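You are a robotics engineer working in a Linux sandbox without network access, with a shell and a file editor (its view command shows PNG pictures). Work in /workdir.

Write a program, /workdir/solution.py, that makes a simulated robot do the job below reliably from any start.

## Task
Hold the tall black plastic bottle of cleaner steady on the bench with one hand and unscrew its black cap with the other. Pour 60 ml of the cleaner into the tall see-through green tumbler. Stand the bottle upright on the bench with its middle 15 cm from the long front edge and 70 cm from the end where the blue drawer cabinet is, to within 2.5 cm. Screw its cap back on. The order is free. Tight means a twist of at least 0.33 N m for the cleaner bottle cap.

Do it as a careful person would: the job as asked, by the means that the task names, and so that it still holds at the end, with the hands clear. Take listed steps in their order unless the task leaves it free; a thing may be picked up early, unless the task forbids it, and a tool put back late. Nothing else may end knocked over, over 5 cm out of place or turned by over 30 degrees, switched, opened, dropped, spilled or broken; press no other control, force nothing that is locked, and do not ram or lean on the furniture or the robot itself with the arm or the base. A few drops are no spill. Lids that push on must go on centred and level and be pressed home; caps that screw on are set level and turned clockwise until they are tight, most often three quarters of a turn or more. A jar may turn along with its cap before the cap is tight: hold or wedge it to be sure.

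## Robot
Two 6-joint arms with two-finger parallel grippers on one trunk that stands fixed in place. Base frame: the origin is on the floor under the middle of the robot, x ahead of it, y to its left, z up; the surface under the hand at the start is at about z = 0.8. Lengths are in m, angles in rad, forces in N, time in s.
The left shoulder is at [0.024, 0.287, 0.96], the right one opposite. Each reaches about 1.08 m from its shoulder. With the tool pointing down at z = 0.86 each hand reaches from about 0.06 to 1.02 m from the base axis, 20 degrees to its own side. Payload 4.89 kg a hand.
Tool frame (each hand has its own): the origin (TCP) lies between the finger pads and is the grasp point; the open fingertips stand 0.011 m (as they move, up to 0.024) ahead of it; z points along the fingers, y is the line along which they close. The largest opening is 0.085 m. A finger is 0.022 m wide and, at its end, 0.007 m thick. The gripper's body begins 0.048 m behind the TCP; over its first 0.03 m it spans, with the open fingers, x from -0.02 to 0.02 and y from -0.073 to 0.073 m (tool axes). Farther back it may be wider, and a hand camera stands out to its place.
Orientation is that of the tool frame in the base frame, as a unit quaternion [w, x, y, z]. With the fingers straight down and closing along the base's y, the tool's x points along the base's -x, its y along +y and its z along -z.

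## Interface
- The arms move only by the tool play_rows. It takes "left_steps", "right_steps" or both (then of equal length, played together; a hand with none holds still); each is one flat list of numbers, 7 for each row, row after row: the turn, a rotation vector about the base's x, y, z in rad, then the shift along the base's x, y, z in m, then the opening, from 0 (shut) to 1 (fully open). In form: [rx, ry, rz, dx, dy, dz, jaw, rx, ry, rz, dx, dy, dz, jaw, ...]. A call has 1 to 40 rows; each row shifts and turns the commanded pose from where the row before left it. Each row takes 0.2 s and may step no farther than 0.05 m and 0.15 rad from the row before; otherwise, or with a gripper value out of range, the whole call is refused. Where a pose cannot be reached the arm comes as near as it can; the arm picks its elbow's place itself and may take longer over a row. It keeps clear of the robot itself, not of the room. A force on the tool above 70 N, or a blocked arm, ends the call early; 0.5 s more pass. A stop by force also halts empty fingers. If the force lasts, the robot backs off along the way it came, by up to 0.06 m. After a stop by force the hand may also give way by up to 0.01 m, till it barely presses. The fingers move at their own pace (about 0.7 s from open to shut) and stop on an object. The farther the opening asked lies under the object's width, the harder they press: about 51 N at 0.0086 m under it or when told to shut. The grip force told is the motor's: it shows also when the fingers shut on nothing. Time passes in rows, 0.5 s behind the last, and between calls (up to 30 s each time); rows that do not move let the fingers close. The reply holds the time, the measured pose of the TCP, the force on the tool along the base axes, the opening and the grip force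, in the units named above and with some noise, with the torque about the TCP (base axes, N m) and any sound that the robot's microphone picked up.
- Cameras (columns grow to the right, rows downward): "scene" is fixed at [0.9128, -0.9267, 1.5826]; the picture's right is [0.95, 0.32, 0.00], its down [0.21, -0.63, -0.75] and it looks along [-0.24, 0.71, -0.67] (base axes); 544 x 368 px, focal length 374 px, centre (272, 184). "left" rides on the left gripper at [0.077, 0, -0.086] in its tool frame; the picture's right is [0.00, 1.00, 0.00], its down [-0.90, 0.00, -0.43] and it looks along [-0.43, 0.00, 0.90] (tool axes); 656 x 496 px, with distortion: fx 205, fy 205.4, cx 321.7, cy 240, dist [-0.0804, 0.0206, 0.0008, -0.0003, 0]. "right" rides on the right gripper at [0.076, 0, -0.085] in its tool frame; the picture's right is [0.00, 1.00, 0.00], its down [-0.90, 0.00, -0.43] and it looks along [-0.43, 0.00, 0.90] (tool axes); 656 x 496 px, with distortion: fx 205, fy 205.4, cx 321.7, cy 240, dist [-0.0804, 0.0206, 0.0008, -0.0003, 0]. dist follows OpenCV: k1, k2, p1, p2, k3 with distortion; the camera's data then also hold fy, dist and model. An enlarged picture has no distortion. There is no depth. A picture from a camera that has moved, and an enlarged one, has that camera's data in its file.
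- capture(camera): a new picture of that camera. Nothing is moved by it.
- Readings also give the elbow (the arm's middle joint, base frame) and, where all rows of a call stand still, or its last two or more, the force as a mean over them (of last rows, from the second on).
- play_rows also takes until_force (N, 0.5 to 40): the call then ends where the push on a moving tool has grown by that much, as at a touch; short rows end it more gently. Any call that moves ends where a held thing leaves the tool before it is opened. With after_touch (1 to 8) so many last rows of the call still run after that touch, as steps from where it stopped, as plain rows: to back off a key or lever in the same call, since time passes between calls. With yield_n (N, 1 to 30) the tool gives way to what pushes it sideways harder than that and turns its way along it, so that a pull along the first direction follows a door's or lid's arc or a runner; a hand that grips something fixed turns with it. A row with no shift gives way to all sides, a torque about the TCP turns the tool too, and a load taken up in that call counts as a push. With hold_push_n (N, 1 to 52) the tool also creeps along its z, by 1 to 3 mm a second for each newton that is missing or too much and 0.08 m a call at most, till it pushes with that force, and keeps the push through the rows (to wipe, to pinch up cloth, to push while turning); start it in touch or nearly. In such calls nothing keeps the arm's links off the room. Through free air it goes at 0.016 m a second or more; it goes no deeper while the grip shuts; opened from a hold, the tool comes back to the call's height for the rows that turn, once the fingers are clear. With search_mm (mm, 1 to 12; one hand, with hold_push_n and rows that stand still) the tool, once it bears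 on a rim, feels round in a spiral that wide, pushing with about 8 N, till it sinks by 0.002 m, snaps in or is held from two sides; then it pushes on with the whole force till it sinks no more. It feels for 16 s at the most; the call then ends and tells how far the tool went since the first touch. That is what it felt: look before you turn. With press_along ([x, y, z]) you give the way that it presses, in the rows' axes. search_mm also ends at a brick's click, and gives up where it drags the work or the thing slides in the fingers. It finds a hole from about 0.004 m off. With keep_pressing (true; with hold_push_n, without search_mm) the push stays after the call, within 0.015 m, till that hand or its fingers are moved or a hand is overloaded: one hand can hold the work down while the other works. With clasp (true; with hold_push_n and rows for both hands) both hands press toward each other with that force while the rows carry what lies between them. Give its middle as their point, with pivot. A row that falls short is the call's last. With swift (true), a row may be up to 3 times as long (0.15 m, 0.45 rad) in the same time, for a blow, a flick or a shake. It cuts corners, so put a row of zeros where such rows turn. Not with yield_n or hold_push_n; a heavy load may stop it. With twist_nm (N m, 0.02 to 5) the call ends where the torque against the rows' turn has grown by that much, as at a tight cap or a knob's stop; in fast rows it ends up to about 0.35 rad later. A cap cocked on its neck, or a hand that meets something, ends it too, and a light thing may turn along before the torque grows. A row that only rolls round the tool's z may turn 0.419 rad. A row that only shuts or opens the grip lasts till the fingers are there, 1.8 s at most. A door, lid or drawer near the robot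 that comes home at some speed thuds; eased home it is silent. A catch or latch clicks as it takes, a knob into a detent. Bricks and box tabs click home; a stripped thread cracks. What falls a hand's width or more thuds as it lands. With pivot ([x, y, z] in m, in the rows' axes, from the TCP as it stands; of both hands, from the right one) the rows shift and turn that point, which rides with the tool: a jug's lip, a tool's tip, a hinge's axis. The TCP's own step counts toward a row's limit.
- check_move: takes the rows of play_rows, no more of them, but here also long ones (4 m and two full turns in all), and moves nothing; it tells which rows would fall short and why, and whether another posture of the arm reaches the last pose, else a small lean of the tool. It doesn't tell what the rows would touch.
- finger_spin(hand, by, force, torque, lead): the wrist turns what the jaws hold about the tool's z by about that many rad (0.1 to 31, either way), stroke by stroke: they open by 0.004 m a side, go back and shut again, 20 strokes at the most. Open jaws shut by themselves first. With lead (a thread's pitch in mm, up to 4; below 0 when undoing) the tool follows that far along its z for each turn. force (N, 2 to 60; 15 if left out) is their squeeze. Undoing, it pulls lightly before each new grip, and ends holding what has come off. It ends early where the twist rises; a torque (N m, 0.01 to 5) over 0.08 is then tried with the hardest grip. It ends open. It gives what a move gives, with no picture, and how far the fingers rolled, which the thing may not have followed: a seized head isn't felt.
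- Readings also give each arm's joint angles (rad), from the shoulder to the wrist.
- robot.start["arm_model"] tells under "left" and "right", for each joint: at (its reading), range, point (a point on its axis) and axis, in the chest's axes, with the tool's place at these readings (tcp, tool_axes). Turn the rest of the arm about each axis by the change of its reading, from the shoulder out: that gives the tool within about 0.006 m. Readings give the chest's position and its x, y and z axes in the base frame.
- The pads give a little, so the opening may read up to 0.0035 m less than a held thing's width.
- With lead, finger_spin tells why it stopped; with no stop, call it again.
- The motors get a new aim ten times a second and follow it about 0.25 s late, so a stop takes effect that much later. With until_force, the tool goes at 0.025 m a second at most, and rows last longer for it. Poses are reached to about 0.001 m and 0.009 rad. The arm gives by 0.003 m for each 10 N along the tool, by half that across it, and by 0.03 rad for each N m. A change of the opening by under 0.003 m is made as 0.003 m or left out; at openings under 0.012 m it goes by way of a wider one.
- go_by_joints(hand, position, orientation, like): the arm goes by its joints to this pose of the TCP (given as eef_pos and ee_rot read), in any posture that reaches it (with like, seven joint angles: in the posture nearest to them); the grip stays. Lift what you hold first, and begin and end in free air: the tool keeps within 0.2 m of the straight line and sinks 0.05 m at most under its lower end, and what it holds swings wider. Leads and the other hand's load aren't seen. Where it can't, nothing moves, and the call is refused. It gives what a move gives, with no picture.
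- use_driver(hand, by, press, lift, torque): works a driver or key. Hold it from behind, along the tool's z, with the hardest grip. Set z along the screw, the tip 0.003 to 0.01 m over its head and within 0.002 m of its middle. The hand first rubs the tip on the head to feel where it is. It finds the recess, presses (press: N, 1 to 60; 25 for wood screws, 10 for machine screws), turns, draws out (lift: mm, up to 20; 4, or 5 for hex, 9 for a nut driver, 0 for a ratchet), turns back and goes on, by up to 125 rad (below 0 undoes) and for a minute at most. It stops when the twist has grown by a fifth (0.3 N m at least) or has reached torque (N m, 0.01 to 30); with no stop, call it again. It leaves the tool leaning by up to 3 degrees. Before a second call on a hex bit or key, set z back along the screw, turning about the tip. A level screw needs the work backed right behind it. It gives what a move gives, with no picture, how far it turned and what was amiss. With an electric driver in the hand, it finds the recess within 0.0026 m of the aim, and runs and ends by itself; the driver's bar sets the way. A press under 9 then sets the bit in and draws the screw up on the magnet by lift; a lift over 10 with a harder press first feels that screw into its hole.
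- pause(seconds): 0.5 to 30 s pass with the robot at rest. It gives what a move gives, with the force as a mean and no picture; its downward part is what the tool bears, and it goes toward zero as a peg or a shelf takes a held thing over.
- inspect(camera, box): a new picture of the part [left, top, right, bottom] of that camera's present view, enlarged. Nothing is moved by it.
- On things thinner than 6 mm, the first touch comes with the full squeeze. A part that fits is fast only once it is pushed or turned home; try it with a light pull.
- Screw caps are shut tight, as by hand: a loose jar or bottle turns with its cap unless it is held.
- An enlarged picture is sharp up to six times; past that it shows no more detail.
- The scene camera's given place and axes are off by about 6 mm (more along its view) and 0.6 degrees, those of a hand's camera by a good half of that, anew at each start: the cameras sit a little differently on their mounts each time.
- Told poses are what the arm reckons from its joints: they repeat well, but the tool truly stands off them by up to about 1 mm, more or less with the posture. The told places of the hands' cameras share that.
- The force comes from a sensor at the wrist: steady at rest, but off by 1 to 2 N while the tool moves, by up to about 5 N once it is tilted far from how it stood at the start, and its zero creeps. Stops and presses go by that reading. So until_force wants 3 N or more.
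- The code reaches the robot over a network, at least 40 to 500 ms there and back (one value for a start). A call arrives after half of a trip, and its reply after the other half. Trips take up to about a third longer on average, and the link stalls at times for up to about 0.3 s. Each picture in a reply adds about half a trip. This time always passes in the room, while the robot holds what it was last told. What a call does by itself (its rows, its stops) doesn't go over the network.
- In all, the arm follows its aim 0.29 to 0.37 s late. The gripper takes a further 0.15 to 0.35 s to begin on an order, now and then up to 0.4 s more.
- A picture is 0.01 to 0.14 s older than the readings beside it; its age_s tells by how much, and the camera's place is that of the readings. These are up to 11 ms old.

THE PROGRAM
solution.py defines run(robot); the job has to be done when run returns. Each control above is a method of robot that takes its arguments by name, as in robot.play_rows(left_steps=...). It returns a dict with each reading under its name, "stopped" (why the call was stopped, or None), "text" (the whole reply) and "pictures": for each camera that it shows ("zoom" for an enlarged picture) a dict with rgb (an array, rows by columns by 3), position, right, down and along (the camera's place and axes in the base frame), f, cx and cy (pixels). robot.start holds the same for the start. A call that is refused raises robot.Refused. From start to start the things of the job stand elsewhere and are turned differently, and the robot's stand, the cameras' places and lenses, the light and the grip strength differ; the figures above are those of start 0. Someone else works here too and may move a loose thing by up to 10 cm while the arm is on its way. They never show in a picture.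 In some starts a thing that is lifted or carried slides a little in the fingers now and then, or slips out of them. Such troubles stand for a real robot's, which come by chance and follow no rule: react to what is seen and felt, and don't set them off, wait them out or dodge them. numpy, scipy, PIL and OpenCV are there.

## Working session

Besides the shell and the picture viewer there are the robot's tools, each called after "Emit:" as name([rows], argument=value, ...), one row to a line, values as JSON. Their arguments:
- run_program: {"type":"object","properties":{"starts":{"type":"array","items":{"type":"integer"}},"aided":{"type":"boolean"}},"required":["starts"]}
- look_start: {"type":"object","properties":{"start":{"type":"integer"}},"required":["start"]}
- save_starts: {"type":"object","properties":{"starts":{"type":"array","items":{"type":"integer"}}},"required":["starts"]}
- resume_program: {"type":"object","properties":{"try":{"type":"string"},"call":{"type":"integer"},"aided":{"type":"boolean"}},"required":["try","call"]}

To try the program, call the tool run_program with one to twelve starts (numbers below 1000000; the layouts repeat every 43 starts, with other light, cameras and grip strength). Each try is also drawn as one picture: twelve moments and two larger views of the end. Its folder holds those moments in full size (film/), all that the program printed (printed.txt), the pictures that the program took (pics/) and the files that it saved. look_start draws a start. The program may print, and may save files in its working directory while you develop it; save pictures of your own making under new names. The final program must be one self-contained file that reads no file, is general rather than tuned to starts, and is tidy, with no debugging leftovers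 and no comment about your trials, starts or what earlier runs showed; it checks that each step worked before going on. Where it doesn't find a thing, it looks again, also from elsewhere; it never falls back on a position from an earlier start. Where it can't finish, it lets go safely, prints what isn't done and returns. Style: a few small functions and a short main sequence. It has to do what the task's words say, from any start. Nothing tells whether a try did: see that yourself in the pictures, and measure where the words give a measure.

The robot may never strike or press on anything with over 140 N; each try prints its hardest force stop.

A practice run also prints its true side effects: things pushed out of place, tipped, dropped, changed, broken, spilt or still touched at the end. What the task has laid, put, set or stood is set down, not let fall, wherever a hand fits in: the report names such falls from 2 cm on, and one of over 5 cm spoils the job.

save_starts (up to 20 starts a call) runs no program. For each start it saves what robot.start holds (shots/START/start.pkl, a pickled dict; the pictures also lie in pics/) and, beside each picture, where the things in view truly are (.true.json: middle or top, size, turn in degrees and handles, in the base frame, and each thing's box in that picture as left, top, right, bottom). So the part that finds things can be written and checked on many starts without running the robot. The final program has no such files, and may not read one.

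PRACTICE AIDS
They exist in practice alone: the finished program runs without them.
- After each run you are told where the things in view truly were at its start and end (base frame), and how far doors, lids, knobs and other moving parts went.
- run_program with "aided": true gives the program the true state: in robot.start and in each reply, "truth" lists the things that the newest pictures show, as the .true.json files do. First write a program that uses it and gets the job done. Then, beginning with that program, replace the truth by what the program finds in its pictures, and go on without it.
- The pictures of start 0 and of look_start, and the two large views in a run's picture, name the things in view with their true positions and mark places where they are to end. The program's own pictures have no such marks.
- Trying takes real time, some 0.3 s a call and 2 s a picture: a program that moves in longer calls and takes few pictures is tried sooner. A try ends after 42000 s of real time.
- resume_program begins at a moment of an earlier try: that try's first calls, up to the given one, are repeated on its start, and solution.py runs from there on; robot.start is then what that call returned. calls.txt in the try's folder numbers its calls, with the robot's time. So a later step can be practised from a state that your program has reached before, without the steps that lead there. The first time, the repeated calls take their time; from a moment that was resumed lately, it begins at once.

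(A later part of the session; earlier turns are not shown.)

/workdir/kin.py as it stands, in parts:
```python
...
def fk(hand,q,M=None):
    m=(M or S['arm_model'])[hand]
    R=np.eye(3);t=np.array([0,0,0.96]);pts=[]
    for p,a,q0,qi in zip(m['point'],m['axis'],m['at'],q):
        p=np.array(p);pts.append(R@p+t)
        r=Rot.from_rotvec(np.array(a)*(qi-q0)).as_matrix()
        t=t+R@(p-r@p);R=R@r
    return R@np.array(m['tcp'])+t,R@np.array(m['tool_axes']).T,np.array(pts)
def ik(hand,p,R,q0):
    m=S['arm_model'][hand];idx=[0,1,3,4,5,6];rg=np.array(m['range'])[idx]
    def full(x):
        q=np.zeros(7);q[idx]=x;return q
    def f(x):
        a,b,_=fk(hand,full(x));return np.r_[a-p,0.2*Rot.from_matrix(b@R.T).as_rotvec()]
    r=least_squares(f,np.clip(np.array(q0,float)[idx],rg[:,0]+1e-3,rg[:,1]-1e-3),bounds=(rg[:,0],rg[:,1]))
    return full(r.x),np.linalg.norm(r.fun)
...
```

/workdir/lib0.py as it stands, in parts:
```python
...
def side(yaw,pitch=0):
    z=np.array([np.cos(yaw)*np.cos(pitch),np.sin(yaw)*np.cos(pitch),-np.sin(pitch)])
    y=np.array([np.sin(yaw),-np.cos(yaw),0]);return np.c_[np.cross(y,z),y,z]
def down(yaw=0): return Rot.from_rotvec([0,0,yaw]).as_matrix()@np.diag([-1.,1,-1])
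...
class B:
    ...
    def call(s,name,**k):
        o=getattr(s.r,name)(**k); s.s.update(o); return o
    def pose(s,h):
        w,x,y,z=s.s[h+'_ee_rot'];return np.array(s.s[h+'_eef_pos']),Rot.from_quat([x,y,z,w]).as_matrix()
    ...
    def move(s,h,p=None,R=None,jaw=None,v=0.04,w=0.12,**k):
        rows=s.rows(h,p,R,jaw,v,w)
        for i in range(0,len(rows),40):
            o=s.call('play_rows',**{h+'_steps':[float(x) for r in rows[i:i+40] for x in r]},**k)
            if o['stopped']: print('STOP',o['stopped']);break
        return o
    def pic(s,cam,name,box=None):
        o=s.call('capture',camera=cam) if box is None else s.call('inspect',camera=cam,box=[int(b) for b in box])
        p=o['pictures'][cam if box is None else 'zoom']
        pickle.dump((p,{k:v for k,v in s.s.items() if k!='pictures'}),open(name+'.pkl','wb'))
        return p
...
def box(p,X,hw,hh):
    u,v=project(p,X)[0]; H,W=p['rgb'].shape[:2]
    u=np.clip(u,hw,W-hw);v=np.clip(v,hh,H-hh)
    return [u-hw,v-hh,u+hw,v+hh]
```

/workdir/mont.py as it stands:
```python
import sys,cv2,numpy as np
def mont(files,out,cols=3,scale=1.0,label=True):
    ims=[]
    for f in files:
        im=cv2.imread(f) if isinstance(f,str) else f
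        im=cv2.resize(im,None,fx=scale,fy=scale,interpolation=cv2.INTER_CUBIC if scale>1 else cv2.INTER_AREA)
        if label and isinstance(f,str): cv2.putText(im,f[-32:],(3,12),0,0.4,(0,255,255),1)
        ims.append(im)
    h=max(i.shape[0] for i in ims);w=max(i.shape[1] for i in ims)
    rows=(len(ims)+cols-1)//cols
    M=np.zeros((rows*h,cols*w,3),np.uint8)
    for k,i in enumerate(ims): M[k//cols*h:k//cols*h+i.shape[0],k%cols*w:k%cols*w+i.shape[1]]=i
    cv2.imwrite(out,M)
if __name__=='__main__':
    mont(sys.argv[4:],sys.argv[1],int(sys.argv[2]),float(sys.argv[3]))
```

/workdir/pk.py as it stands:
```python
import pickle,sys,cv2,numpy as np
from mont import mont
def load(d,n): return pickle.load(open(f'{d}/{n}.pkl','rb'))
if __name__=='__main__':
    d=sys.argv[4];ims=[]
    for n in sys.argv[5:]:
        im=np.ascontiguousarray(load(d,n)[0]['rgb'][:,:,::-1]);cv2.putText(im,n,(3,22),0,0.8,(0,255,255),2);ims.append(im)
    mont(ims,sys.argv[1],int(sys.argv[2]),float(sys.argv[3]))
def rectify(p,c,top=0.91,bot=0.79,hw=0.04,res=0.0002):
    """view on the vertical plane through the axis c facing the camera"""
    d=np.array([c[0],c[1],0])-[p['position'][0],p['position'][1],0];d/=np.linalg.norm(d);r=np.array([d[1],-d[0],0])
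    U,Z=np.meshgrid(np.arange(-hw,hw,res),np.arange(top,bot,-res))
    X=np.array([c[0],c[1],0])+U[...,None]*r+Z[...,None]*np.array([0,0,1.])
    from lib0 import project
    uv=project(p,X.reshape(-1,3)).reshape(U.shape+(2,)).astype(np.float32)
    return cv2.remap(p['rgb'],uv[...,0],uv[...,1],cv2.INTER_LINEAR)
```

View /workdir/v/a.png

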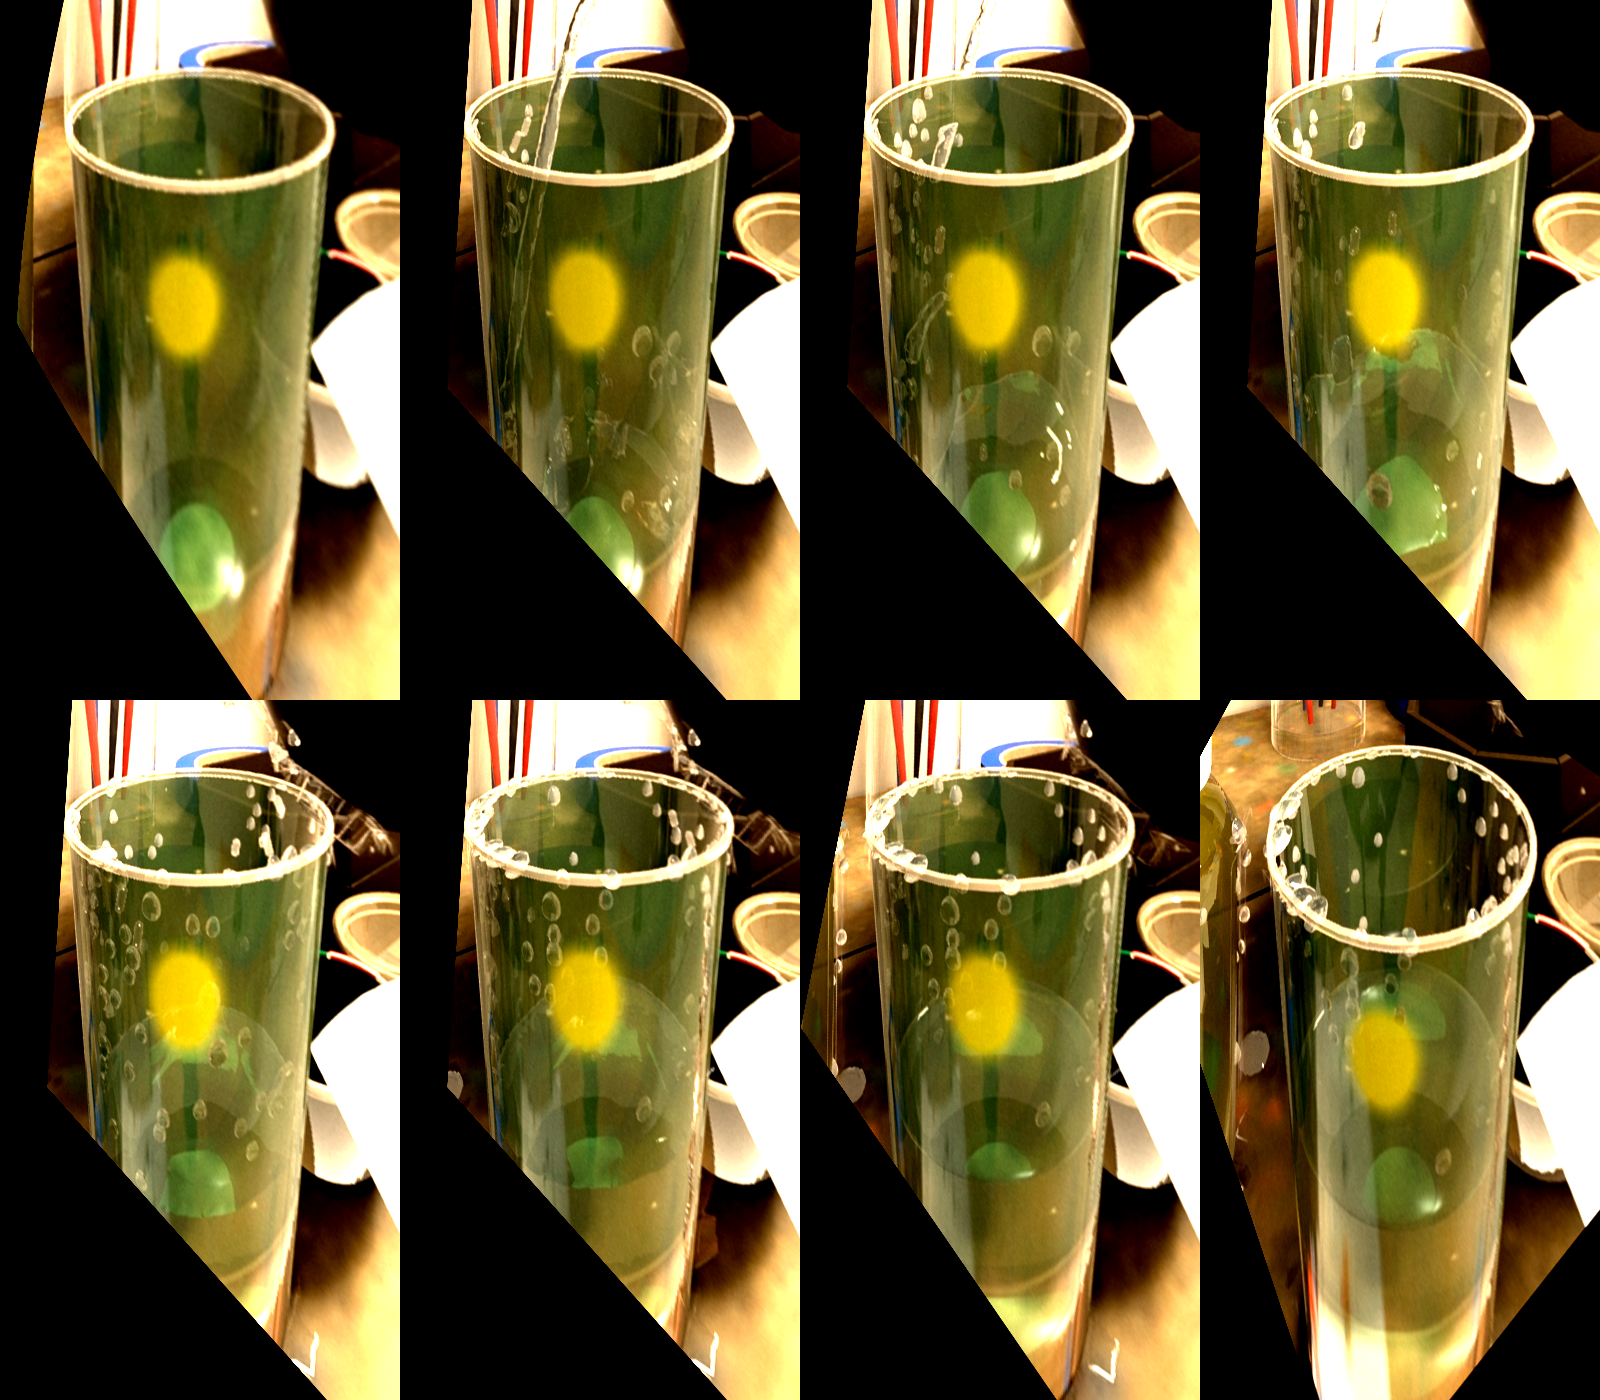

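View /workdir/v/b.png

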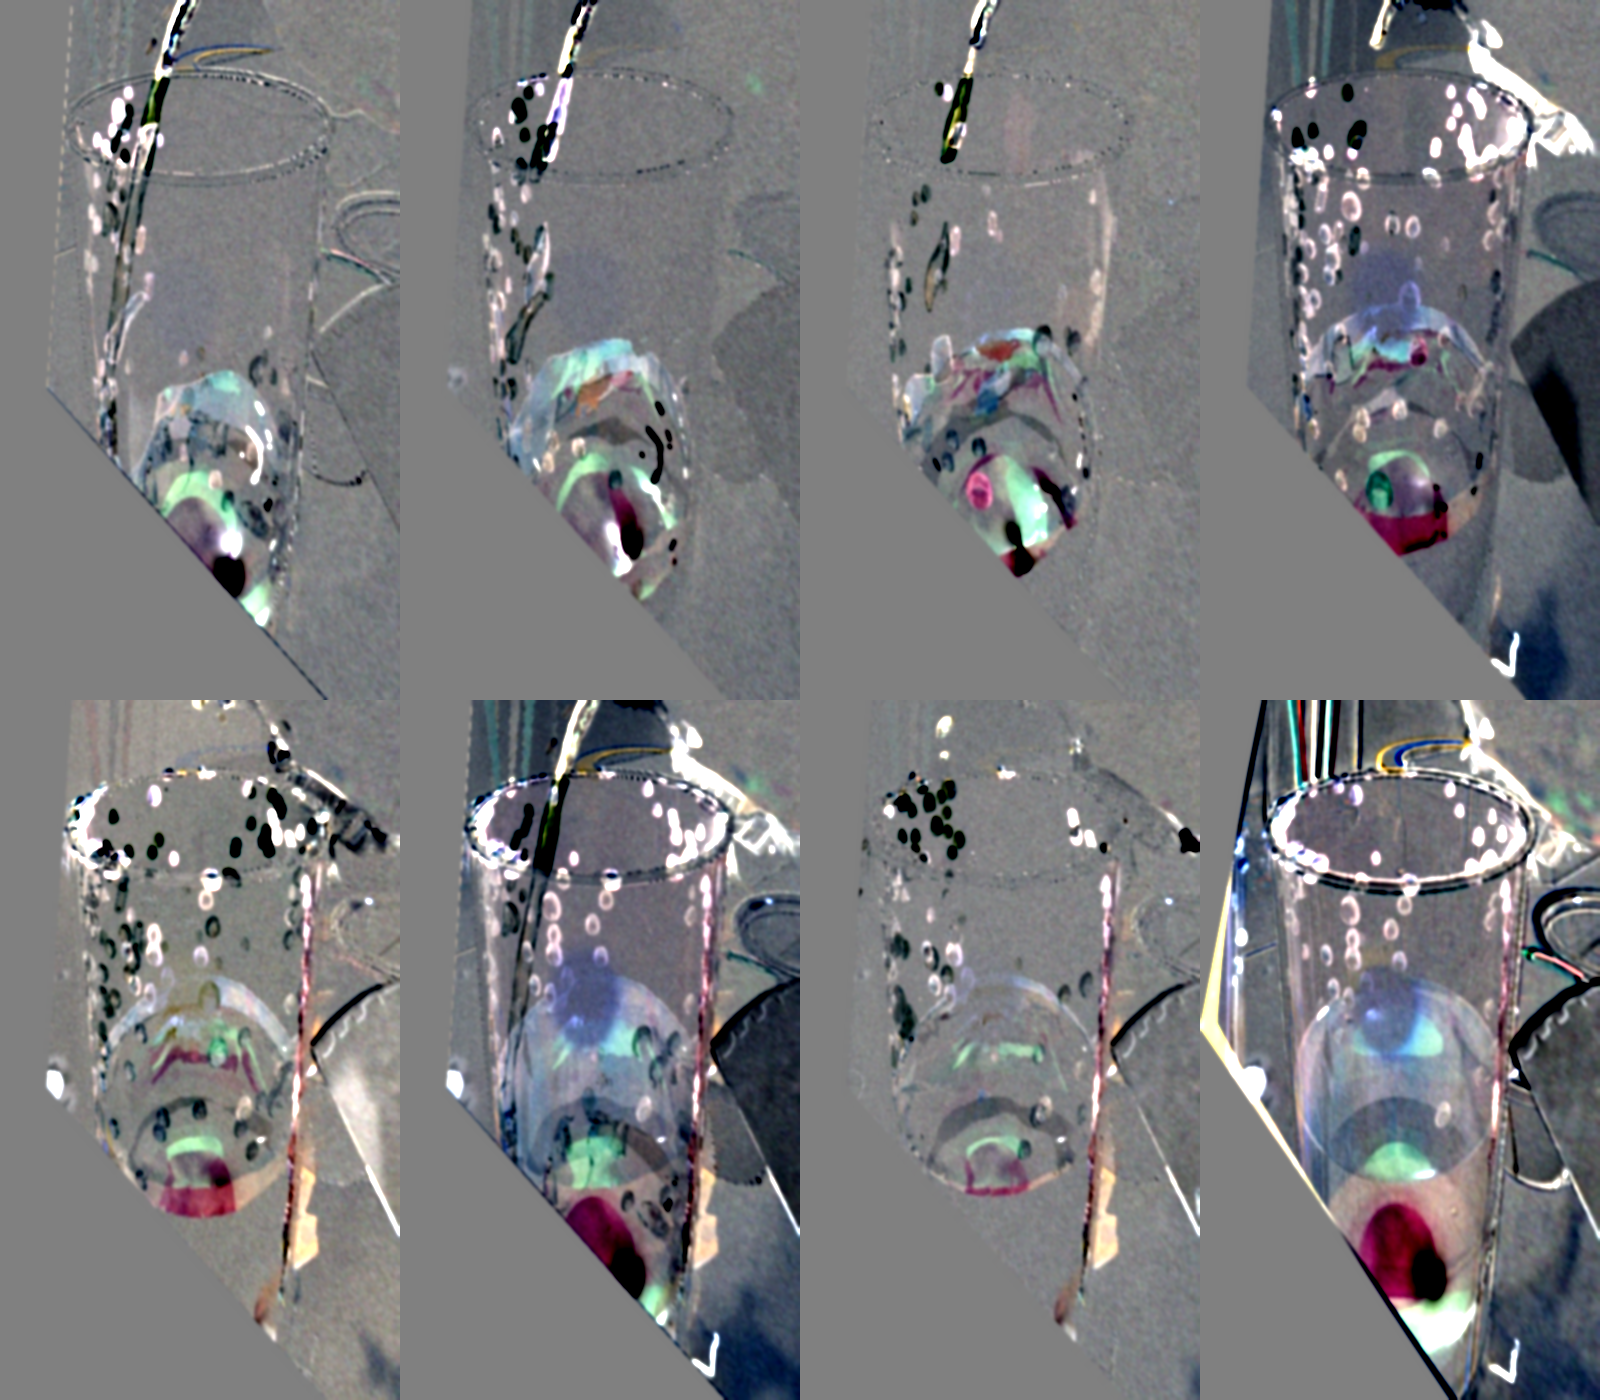

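```bash
cd /workdir; cat > e5.py <<'E'
def F(b,s=2):
    return np.array(b.call('pause',seconds=s)['left_mean force'])
def run(robot):
    b=B(robot); b.jaw['left']=0.0
    p,R=b.pose('left')
    for i in range(5):
        b.move('left',p+[0,0,0.003],R,v=0.003)
        f1=F(b); 
        o=b.call('play_rows',left_steps=[0,0,0,0,0,0,0.9]);w=o['left_width']
        f2=F(b); print('weigh',f1,f2,f2-f1,w,b.pose('left')[0])
        b.jaw['left']=0.9
        b.move('left',p,R,v=0.003)
        o=b.call('play_rows',left_steps=[0,0,0,0,0,0,0.0]);b.jaw['left']=0
    b.move('left',p+[0,0,0.1],R,v=0.02)
    ax=R[:,2]
    for rate in [0,0.1,0.25,0.5,1,2]:
        fs=[F(b,1)];qs=[b.s['left_joint angles'][6]]
        for i in range(8):
            b.call('play_rows',left_steps=[*(-ax*np.radians(rate*0.2)),0,0,0,0.0]*5)
            fs.append(F(b,1));qs.append(b.s['left_joint angles'][6])
        print(rate,np.array(fs)[:,2],np.diff(fs,axis=0).std(0),np.degrees(np.diff(qs)).round(2))
    b.move('left',p+[0,0,0.1],R,v=0.02)
    b.move('left',p+[0,0,0.001],R,v=0.01)
    b.move('left',jaw=1.0)
    for k,d in enumerate([0.08,0.2]):
        b.move('left',p-d*ax,R,v=0.02)
        q=b.pic('left',f'b{k}');b.pic('left',f'bz{k}',box(q,p+[0,0,0.012],*[(140,105),(85,64)][k]))
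    b.move('left',p-0.2*ax+[0,0,0.1],R,v=0.02)
    tu=np.array([0.947,0.118,0.846])
    for k,(yw,pt,d,z) in enumerate([(-0.15,0.0,0.12,0.85),(-0.15,0.6,0.07,0.93),(-0.15,1.2,0.03,0.96)]):
        Rk=side(yw,pt)
        b.move('left',[tu[0]-d,tu[1]+0.15*d,0.97],Rk)
        b.move('left',[tu[0]-d,tu[1]+0.15*d,z],Rk,v=0.02)
        q=b.pic('left',f't{k}');b.pic('left',f'tz{k}',box(q,tu,80,62))
E
cat lib0.py e5.py > solution.py
```

```text
(no output)
```

Emit:
resume_program(try="runs/005_start0", call=23)

```text
start 0: the program ran to its end; ended at 296 s after 155 calls; force stops 0; side effects: none; picture: runs/010_start0/film.png
truly, at the start (base frame, m): cleaner bottle middle [0.579, -0.015, 0.882], turned -36.0 degrees; rinse tumbler middle [0.947, 0.118, 0.846], turned -90.0 degrees; front bench strip top [0.53, -0.05, 0.8], turned -90.0 degrees; cleaner bottle cap middle [0.579, -0.015, 0.962], turned -36.0 degrees; airbrush handle middle [0.757, 0.024, 0.806], turned -6.0 degrees; air valve middle [0.786, 0.069, 0.806], turned 51.0 degrees; needle case middle [0.834, 0.144, 0.808], turned 69.0 degrees; airbrush body middle [0.806, 0.003, 0.808], turned 101.0 degrees; needle guide middle [0.829, 0.061, 0.803], turned -174.0 degrees
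truly, at the end (base frame, m): cleaner bottle middle [0.582, -0.018, 0.882], turned -46.0 degrees; rinse tumbler middle [0.947, 0.118, 0.846], turned -90.0 degrees; front bench strip top [0.53, -0.05, 0.8], turned -90.0 degrees; green paint jar cap middle [0.947, 0.186, 0.872], turned -15.0 degrees; teal paint bottle cap middle [0.989, 0.161, 0.897], turned -90.0 degrees; case cap middle [0.901, 0.118, 0.808], turned 69.0 degrees; green paint jar middle [0.947, 0.186, 0.837], turned -15.0 degrees; teal paint bottle middle [0.989, 0.161, 0.85], turned -90.0 degrees; airbrush trigger middle [0.858, 0.082, 0.807], turned -90.0 degrees; needle case middle [0.834, 0.144, 0.808], turned 69.0 degrees; green mixing cup middle [0.951, 0.074, 0.815], turned -90.0 degrees; needle cap middle [0.854, 0.068, 0.803], turned -90.0 degrees; nozzle head middle [0.853, 0.052, 0.804], turned -169.0 degrees; needle spring middle [0.842, 0.053, 0.803], turned 8.0 degrees; cup lid middle [0.958, 0.026, 0.827], turned -90.0 degrees; chuck nut middle [0.814, 0.075, 0.804], turned 179.0 degrees
weigh [ 0.53 -1.57 -3.34] [ 0.19 -1.56 -0.48] [-0.34  0.01  2.86] 0.0764 [ 0.5785 -0.0156  0.8749]
weigh [ 0.53 -1.18 -2.65] [ 0.86 -1.08 -0.11] [0.33 0.1  2.54] 0.0764 [ 0.5784 -0.0161  0.8745]
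weigh [ 1.04 -0.71 -3.2 ] [ 0.68 -1.23 -0.44] [-0.36 -0.52  2.76] 0.0772 [ 0.5786 -0.0156  0.8741]
weigh [ 0.6  -1.84 -2.98] [ 0.65 -1.4  -0.16] [0.05 0.44 2.82] 0.0764 [ 0.578  -0.0155  0.874 ]
weigh [ 0.69 -0.77 -3.63] [ 0.72 -1.09 -0.63] [ 0.03 -0.32  3.  ] 0.0772 [ 0.5782 -0.0157  0.8744]
0 [-2.92 -2.91 -2.92 -2.88 -2.89 -2.85 -2.85 -2.85 -2.9 ] [0.0323 0.0268 0.0273] [0. 0. 0. 0. 0. 0. 0. 0.]
0.1 [-2.91 -2.85 -2.92 -2.84 -2.87 -2.88 -3.18 -3.21 -3.21] [0.1065 0.036  0.1093] [0.  0.  0.  0.  0.  0.4 0.  0. ]
0.25 [-3.24 -3.96 -3.96 -4.02 -4.03 -3.48 -3.51 -3.53 -4.05] [0.2169 0.2506 0.3561] [0.29 0.   0.4  0.   0.52 0.   0.29 0.8 ]
0.5 [-4.03 -4.02 -3.84 -3.72 -3.36 -3.7  -3.04 -3.36 -3.14] [0.3622 0.4931 0.3121] [0.   0.29 0.8  0.29 0.8  0.52 0.29 0.8 ]
1 [-3.12 -3.82 -3.3  -3.45 -3.57 -4.11 -3.57 -3.45 -3.49] [0.2854 0.3213 0.4152] [0.69 1.15 1.09 1.09 0.97 1.03 0.97 1.15]
2 [-3.49 -3.62 -3.99 -3.33 -3.13 -3.32 -3.52 -3.7  -3.59] [0.5516 0.4672 0.3059] [1.66 2.12 1.89 2.12 2.01 2.29 1.38 2.29]
```

```bash
cd /workdir; python3 pk.py v/a.png 3 1 runs/010_start0 bz0 bz1 t0 tz0 tz1 tz2
```

```text
(no output)
```

View /workdir/v/a.png

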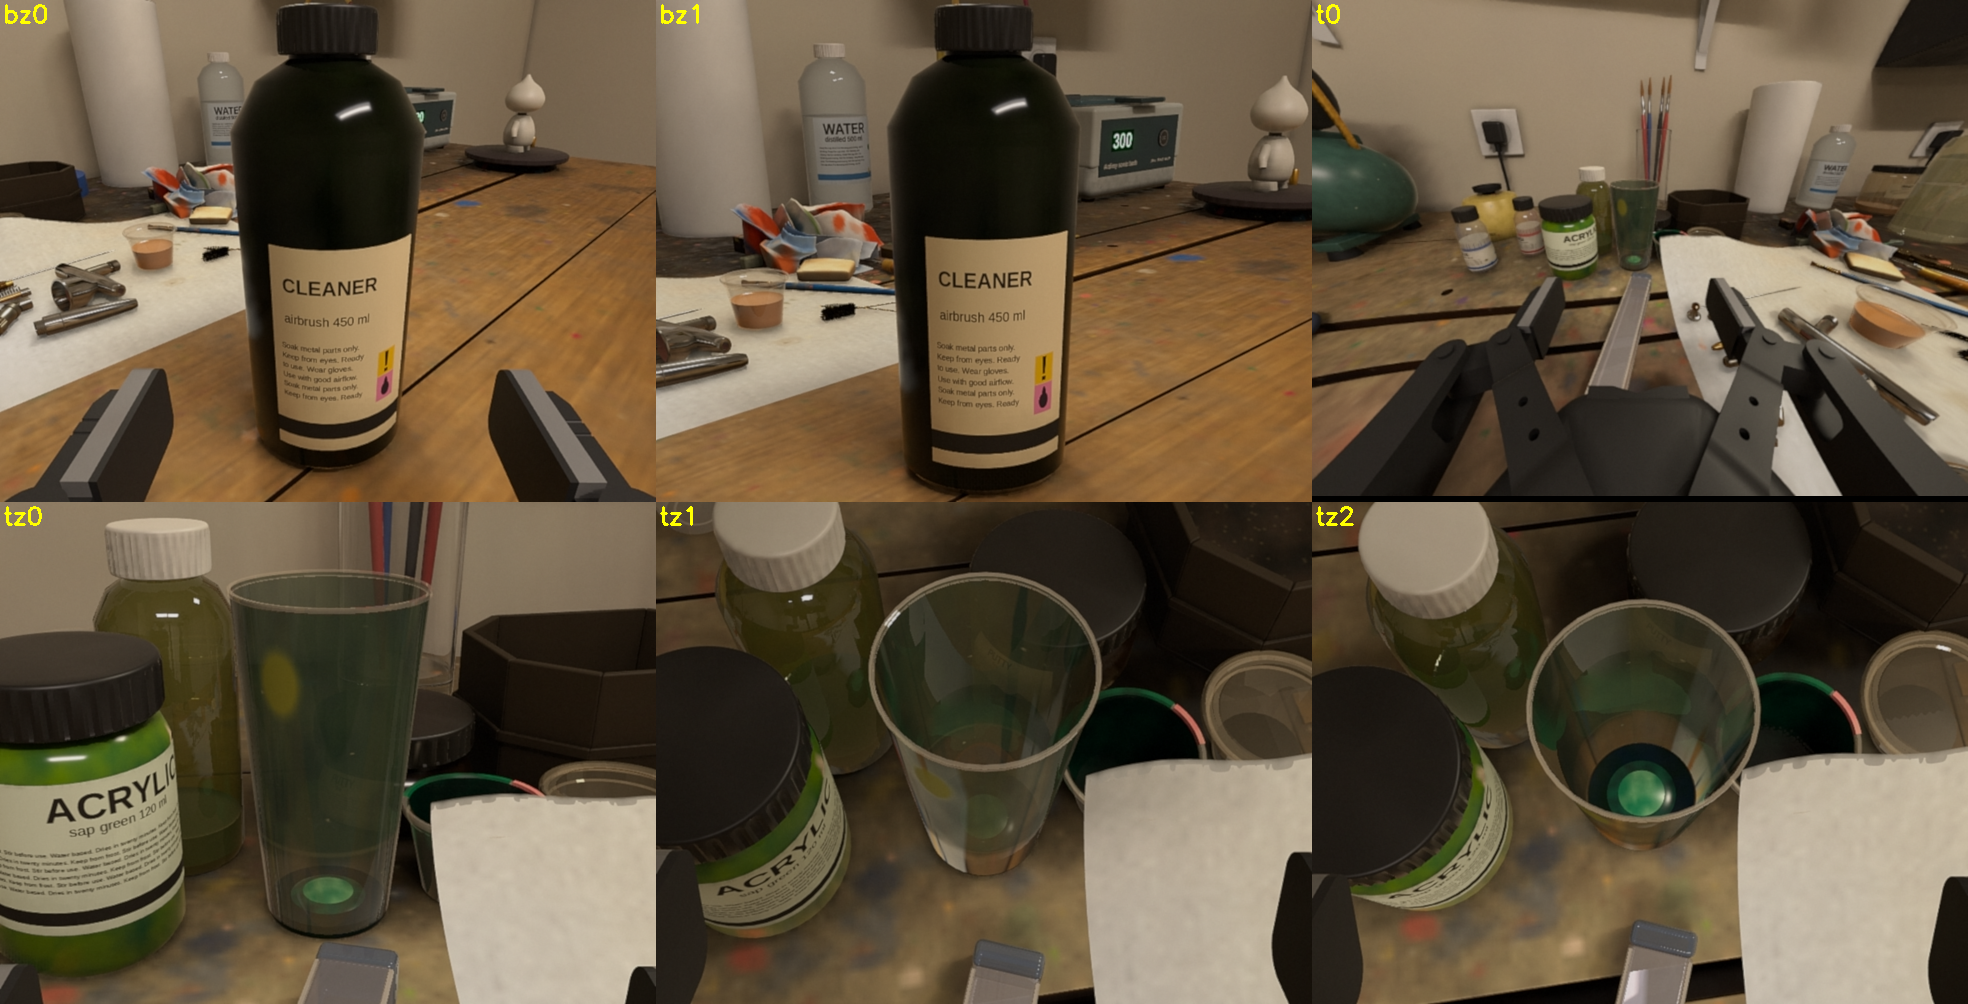

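```bash
cd /workdir; python3 - <<'E'
from pk import *
d='runs/010_start0'
def grid(im,top,hw,res,step=0.01):
    im=im.copy()
    for z in np.arange(0.78,top,step):
        y=int(round((top-z)/res));cv2.line(im,(0,y),(25,y),(0,255,255),1);cv2.line(im,(im.shape[1]-25,y),(im.shape[1],y),(0,255,255),1);cv2.putText(im,f'{z:.2f}',(28,y+4),0,0.4,(0,255,255))
    return im
A=rectify(load(d,'tz0')[0],(0.947,0.118),top=0.905,bot=0.785,hw=0.035,res=0.0001).astype(float)
A=grid(np.clip((A[:,:,::-1]-15)*2.8,0,255).astype(np.uint8),0.905,0.035,0.0001)
Bm=rectify(load(d,'bz1')[0],(0.582,-0.018),top=0.975,bot=0.775,hw=0.05,res=0.0002/1.2).astype(float)
Bm=grid(np.clip((Bm[:,:,::-1])*1.8,0,255).astype(np.uint8),0.975,0.05,0.0002/1.2)
print(load(d,'tz0')[0]['position'],load(d,'bz1')[0]['position'])
mont([A,Bm],'v/a.png',2,1)
E
```

```text
[0.7441 0.1495 0.9296] [0.3789 0.1889 0.949 ]
```

View /workdir/v/a.png

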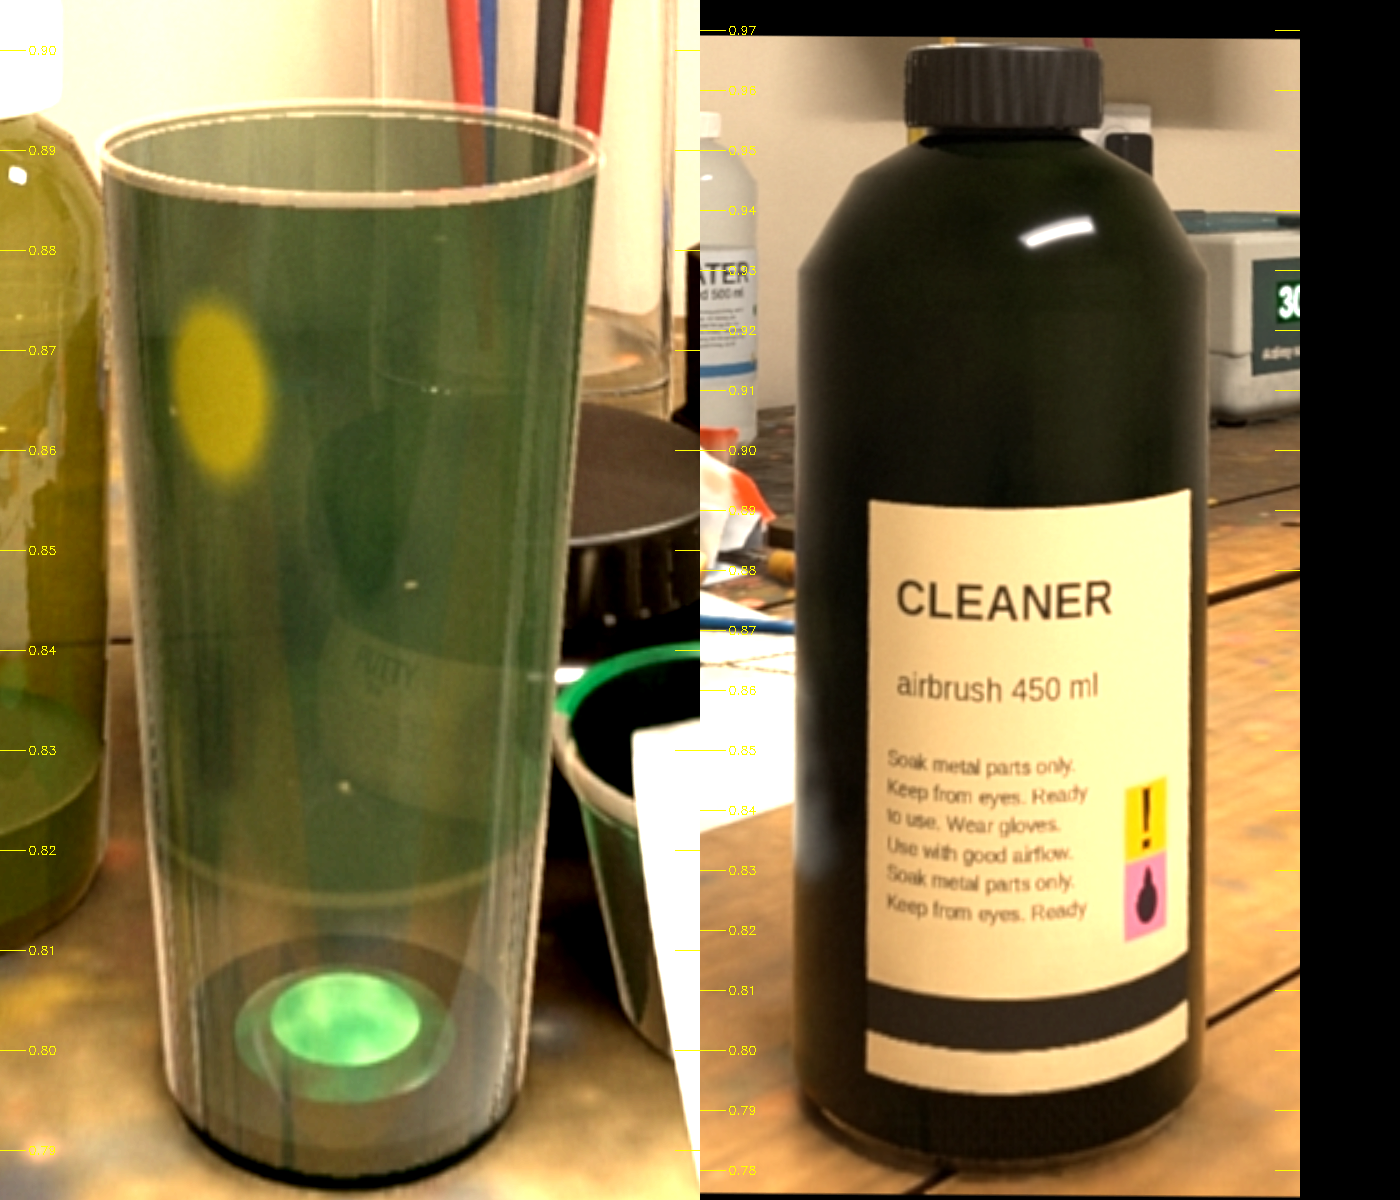

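```bash
cd /workdir; cat > e6.py <<'E'
def sh(o,h='right'):
    print(o['time_s'],o['stopped'],*[o.get(h+'_'+k) for k in ('eef_pos','ft_force','torque','width')],o[h+'_joint angles'][6],[l for l in o['text'].split('\n') if not l.startswith(('left','right','chest','time_s','stopped'))])
def run(robot):
    b=B(robot); b.jaw['left']=0.0; b.jaw['right']=0.0
    for k,off in enumerate([(0,0),(0.002,0),(0,0.004)]):
        print('offset',off)
        o=b.move('right',[0.5787+off[0],-0.0157+off[1],0.992],v=0.01);sh(o)
        b.pic('left',f'a{k}',[240,10,400,130])
        o=b.call('play_rows',right_steps=[0,0,0,0,0,0,0.0]*6,hold_push_n=6,search_mm=5);sh(o)
        b.pic('left',f'b{k}',[240,10,400,130])
        o=b.call('finger_spin',hand='right',by=12,force=30,lead=3,torque=0.45);sh(o);sh(o,'left')
        b.pic('left',f'c{k}',[240,10,400,130])
        if k==2: break
        b.jaw['right']=0.55
        o=b.move('right',[0.5787,-0.0157,0.977],down(0),v=0.01);sh(o)
        o=b.call('finger_spin',hand='right',by=-12,force=30,lead=-3,torque=1.5);sh(o)
        b.jaw['right']=0
        o=b.move('right',[0.5787,-0.0157,1.0],v=0.01);sh(o)
E
cat lib0.py e6.py > solution.py
```

```text
(no output)
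```

Emit:
resume_program(try="runs/006_start0", call=34)

```text
start 0: the program ran to its end; ended at 247 s after 24 calls; force stops 0; side effects: cleaner bottle is still touched; picture: runs/011_start0/film.png
truly, at the start (base frame, m): cleaner bottle middle [0.579, -0.015, 0.882], turned -36.0 degrees; rinse tumbler middle [0.947, 0.118, 0.846], turned -90.0 degrees; front bench strip top [0.53, -0.05, 0.8], turned -90.0 degrees; cleaner bottle cap middle [0.579, -0.015, 0.962], turned -36.0 degrees; airbrush handle middle [0.757, 0.024, 0.806], turned -6.0 degrees; air valve middle [0.786, 0.069, 0.806], turned 51.0 degrees; needle case middle [0.834, 0.144, 0.808], turned 69.0 degrees; airbrush body middle [0.806, 0.003, 0.808], turned 101.0 degrees; needle guide middle [0.829, 0.061, 0.803], turned -174.0 degrees
truly, at the end (base frame, m): cleaner bottle middle [0.578, -0.014, 0.883], turned -46.0 degrees; rinse tumbler middle [0.947, 0.118, 0.846], turned -90.0 degrees; front bench strip top [0.53, -0.05, 0.8], turned -90.0 degrees; cleaner bottle cap middle [0.578, -0.014, 0.962], turned -32.0 degrees; airbrush handle middle [0.757, 0.024, 0.806], turned -6.0 degrees; airbrush body middle [0.806, 0.003, 0.808], turned 101.0 degrees; air valve middle [0.786, 0.069, 0.806], turned 51.0 degrees; big cleaning brush middle [0.789, -0.13, 0.804], turned -4.0 degrees; spring guide middle [0.806, 0.052, 0.805], turned 9.0 degrees; small plastic cup middle [0.817, -0.052, 0.816], turned -90.0 degrees; small cleaning brush middle [0.774, -0.117, 0.803], turned -51.0 degrees; paper towel middle [0.825, -0.032, 0.803], its own corners [[0.7, 0.106, 0.8], [0.697, -0.148, 0.8], [0.949, -0.177, 0.8], [0.944, 0.09, 0.833]], 100% lying open; chuck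 nut middle [0.814, 0.075, 0.804], turned 179.0 degrees; needle guide middle [0.829, 0.061, 0.803], turned -174.0 degrees; needle spring middle [0.842, 0.053, 0.803], turned 8.0 degrees; nozzle head middle [0.853, 0.052, 0.804], turned -169.0 degrees
the torque asked for [0.577, -0.0153, 0.9776] [-0.2, -0.3, 0.3] [0.05, -0.02, 0.02] 0.0481 -0.564 ['fingers rolled: 6.021', 'strokes: 4']
107.3 the twist at the wrist rose to the torque asked for [0.5782, -0.0156, 0.8716] [1.2, -2.8, 0.4] [-0.09, 0.05, 0.24] 0.0621 -0.003 ['fingers rolled: 6.021', 'strokes: 4']
110.2 None [0.5791, -0.0156, 0.9771] [-0.7, 0.4, 0.1] [-0.06, -0.07, 0.02] 0.0481 0.452 []
135.3 it has come off its thread and is still held [0.5766, -0.0154, 0.9855] [-0.1, -0.3, -0.5] [0.05, 0.02, -0.02] 0.0324 -2.679 ['fingers rolled: -6.283', 'strokes: 3']
136.6 None [0.5785, -0.016, 1.0001] [-0.4, -0.1, -0.9] [0.01, -0.06, 0.0] 0.0324 -2.681 []
offset (0.002, 0)
137.7 None [0.5807, -0.0153, 0.9921] [-0.1, 0.3, 0.6] [-0.06, -0.03, 0.01] 0.0324 -2.681 []
149.1 stopped in row 6 (right hand): it sank and bears again, or is held from two sides; the commanded pose is now the measured one [0.5771, -0.0142, 0.9808] [-0.8, -0.2, 0.5] [0.07, -0.1, 0.02] 0.0324 -2.677 ['the right tool went since the first touch: [-0.0037, 0.0009, -0.0066]']
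179.6 the twist at the wrist rose to the torque asked for [0.5771, -0.0143, 0.9787] [-0.2, 0.1, 0.2] [-0.01, -0.04, 0.0] 0.0481 -0.555 ['fingers rolled: 6.039', 'strokes: 4']
179.6 the twist at the wrist rose to the torque asked for [0.5781, -0.0152, 0.8716] [0.0, -1.5, -0.5] [-0.1, -0.1, 0.18] 0.0621 -0.003 ['fingers rolled: 6.039', 'strokes: 4']
182.5 None [0.5788, -0.0164, 0.9772] [-0.5, 0.2, 0.0] [-0.04, -0.07, 0.0] 0.0481 0.45 []
207.1 it has come off its thread and is still held [0.5766, -0.0155, 0.9858] [0.0, 0.0, -0.4] [-0.01, 0.01, 0.0] 0.0324 -2.684 ['fingers rolled: -6.283', 'strokes: 3']
208.4 None [0.5789, -0.0152, 0.9999] [-0.4, 0.0, -0.5] [0.01, -0.07, 0.01] 0.0324 -2.686 []
offset (0, 0.004)
209.5 None [0.5782, -0.0122, 0.9925] [0.1, -0.2, 0.2] [0.02, 0.02, 0.02] 0.0324 -2.681 []
216.0 stopped in row 6 (right hand): it sank and bears again, or is held from two sides; the commanded pose is now the measured one [0.5764, -0.0139, 0.9812] [0.4, -0.1, 0.5] [0.03, 0.03, 0.0] 0.0324 -2.679 ['the right tool went since the first touch: [-0.0018, -0.0018, -0.0067]']
246.8 the twist at the wrist rose to the torque asked for [0.5773, -0.0136, 0.9784] [0.3, -0.2, -0.4] [0.04, 0.05, 0.03] 0.0481 -0.579 ['fingers rolled: 6.021', 'strokes: 4']
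246.8 the twist at the wrist rose to the torque asked for [0.5782, -0.0148, 0.8714] [0.6, -0.8, -0.9] [-0.11, -0.15, 0.12] 0.0621 -0.009 ['fingers rolled: 6.021', 'strokes: 4']
```

```bash
cd /workdir; head -4 runs/011_start0/printed.txt; python3 pk.py v/a.png 3 0.7 runs/011_start0 a0 b0 c0 a2 b2 c2
```

```text
offset (0, 0)
72.4 None [0.5784, -0.0156, 0.9921] [-0.4, -0.1, 0.7] [0.02, -0.05, 0.02] 0.0324 -2.684 []
76.8 stopped in row 6 (right hand): it sank and bears again, or is held from two sides; the commanded pose is now the measured one [0.578, -0.0162, 0.9803] [-0.4, -0.9, 1.2] [0.16, -0.08, 0.03] 0.0324 -2.683 ['the right tool went since the first touch: [-0.0005, -0.0005, -0.0069]']
107.3 the twist at the wrist rose to the torque asked for [0.577, -0.0153, 0.9776] [-0.2, -0.3, 0.3] [0.05, -0.02, 0.02] 0.0481 -0.564 ['fingers rolled: 6.021', 'strokes: 4']
```

View /workdir/v/a.png

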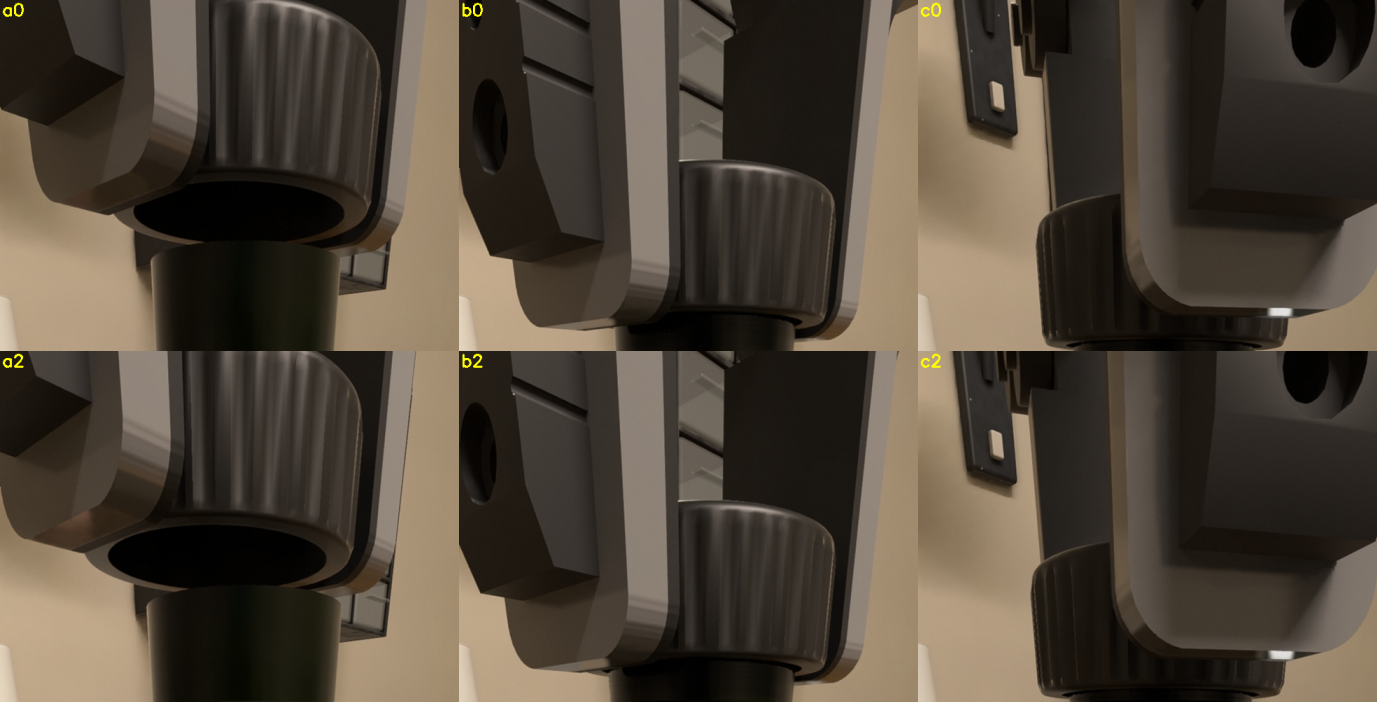

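```bash
cd /workdir; cat > reach.py <<'E'
from kin import *
np.set_printoptions(precision=2,suppress=True,linewidth=160)
q0=[0.3,0.5,0,2.1,1.1,-1.1,0]
for sx,sy in [(0.43,0.05),(0.43,-0.15),(0.63,0.05),(0.63,-0.15)]:
    g=np.array([sx+0.01,sy-0.1,0.876]);R=side(-1.0)
    out=[]
    for d in (0.11,0):
        q,e=ik('left',g-d*R[:,2],R,q0);out.append((q,round(e,4),fk('left',q)[2][5]))
    tu=np.array([sx+0.417,sy+0.168,0.915])
    R0=side(-0.8);R=R0@Rot.from_rotvec([0,0,-1.45]).as_matrix()
    q,e=ik('left',tu-R@[0.09,-0.013,0],R,q0);out.append((q,round(e,4)))
    print((sx,sy));[print('   ',*o) for o in out]
for p,y in [((0.62,0.3,1.15),-0.2),((0.6,0.35,1.08),-0.3)]:
    print(ik('left',np.array(p),side(y),q0))
E
python3 reach.py
```

```text
(0.43, 0.05)
    [ 0.19  0.34  0.    2.6   1.37 -0.76  0.  ] 0.0 [0.25 0.25 0.98]
    [ 0.44  0.47  0.    2.29  1.19 -1.01  0.  ] 0.0 [0.31 0.15 0.98]
    [-0.08  0.67  0.    1.67  0.78 -0.69  1.45] 0.0
(0.43, -0.15)
    [ 0.78  0.54  0.    2.13  1.1  -1.35  0.  ] 0.0 [0.25 0.05 0.98]
    [ 0.82  0.69  0.    1.79  0.91 -1.39  0.  ] 0.0 [ 0.31 -0.05  0.98]
    [ 0.27  0.79  0.    1.44  0.66 -1.04  1.45] 0.0
(0.63, 0.05)
    [ 0.1   0.55  0.    2.11  1.08 -0.67  0.  ] 0.0 [0.45 0.25 0.98]
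    [ 0.28  0.69  0.    1.81  0.93 -0.85  0.  ] 0.0 [0.51 0.15 0.98]
    [-0.06  1.1   0.    0.82  0.35 -0.71  1.45] 0.0
(0.63, -0.15)
    [ 0.51  0.71  0.    1.75  0.89 -1.08  0.  ] 0.0 [0.45 0.05 0.98]
    [ 0.6   0.89  0.    1.37  0.69 -1.17  0.  ] 0.0 [ 0.51 -0.05  0.98]
    [ 0.2   1.29  0.    0.43  0.15 -0.97  1.45] 0.0
(array([-0.2 , -0.16,  0.  ,  2.07,  0.34, -1.17,  0.  ]), np.float64(1.051831646347225e-12))
(array([-0.45, -0.14,  0.  ,  2.25,  0.54, -0.82,  0.  ]), np.float64(2.816748540950575e-11))
```

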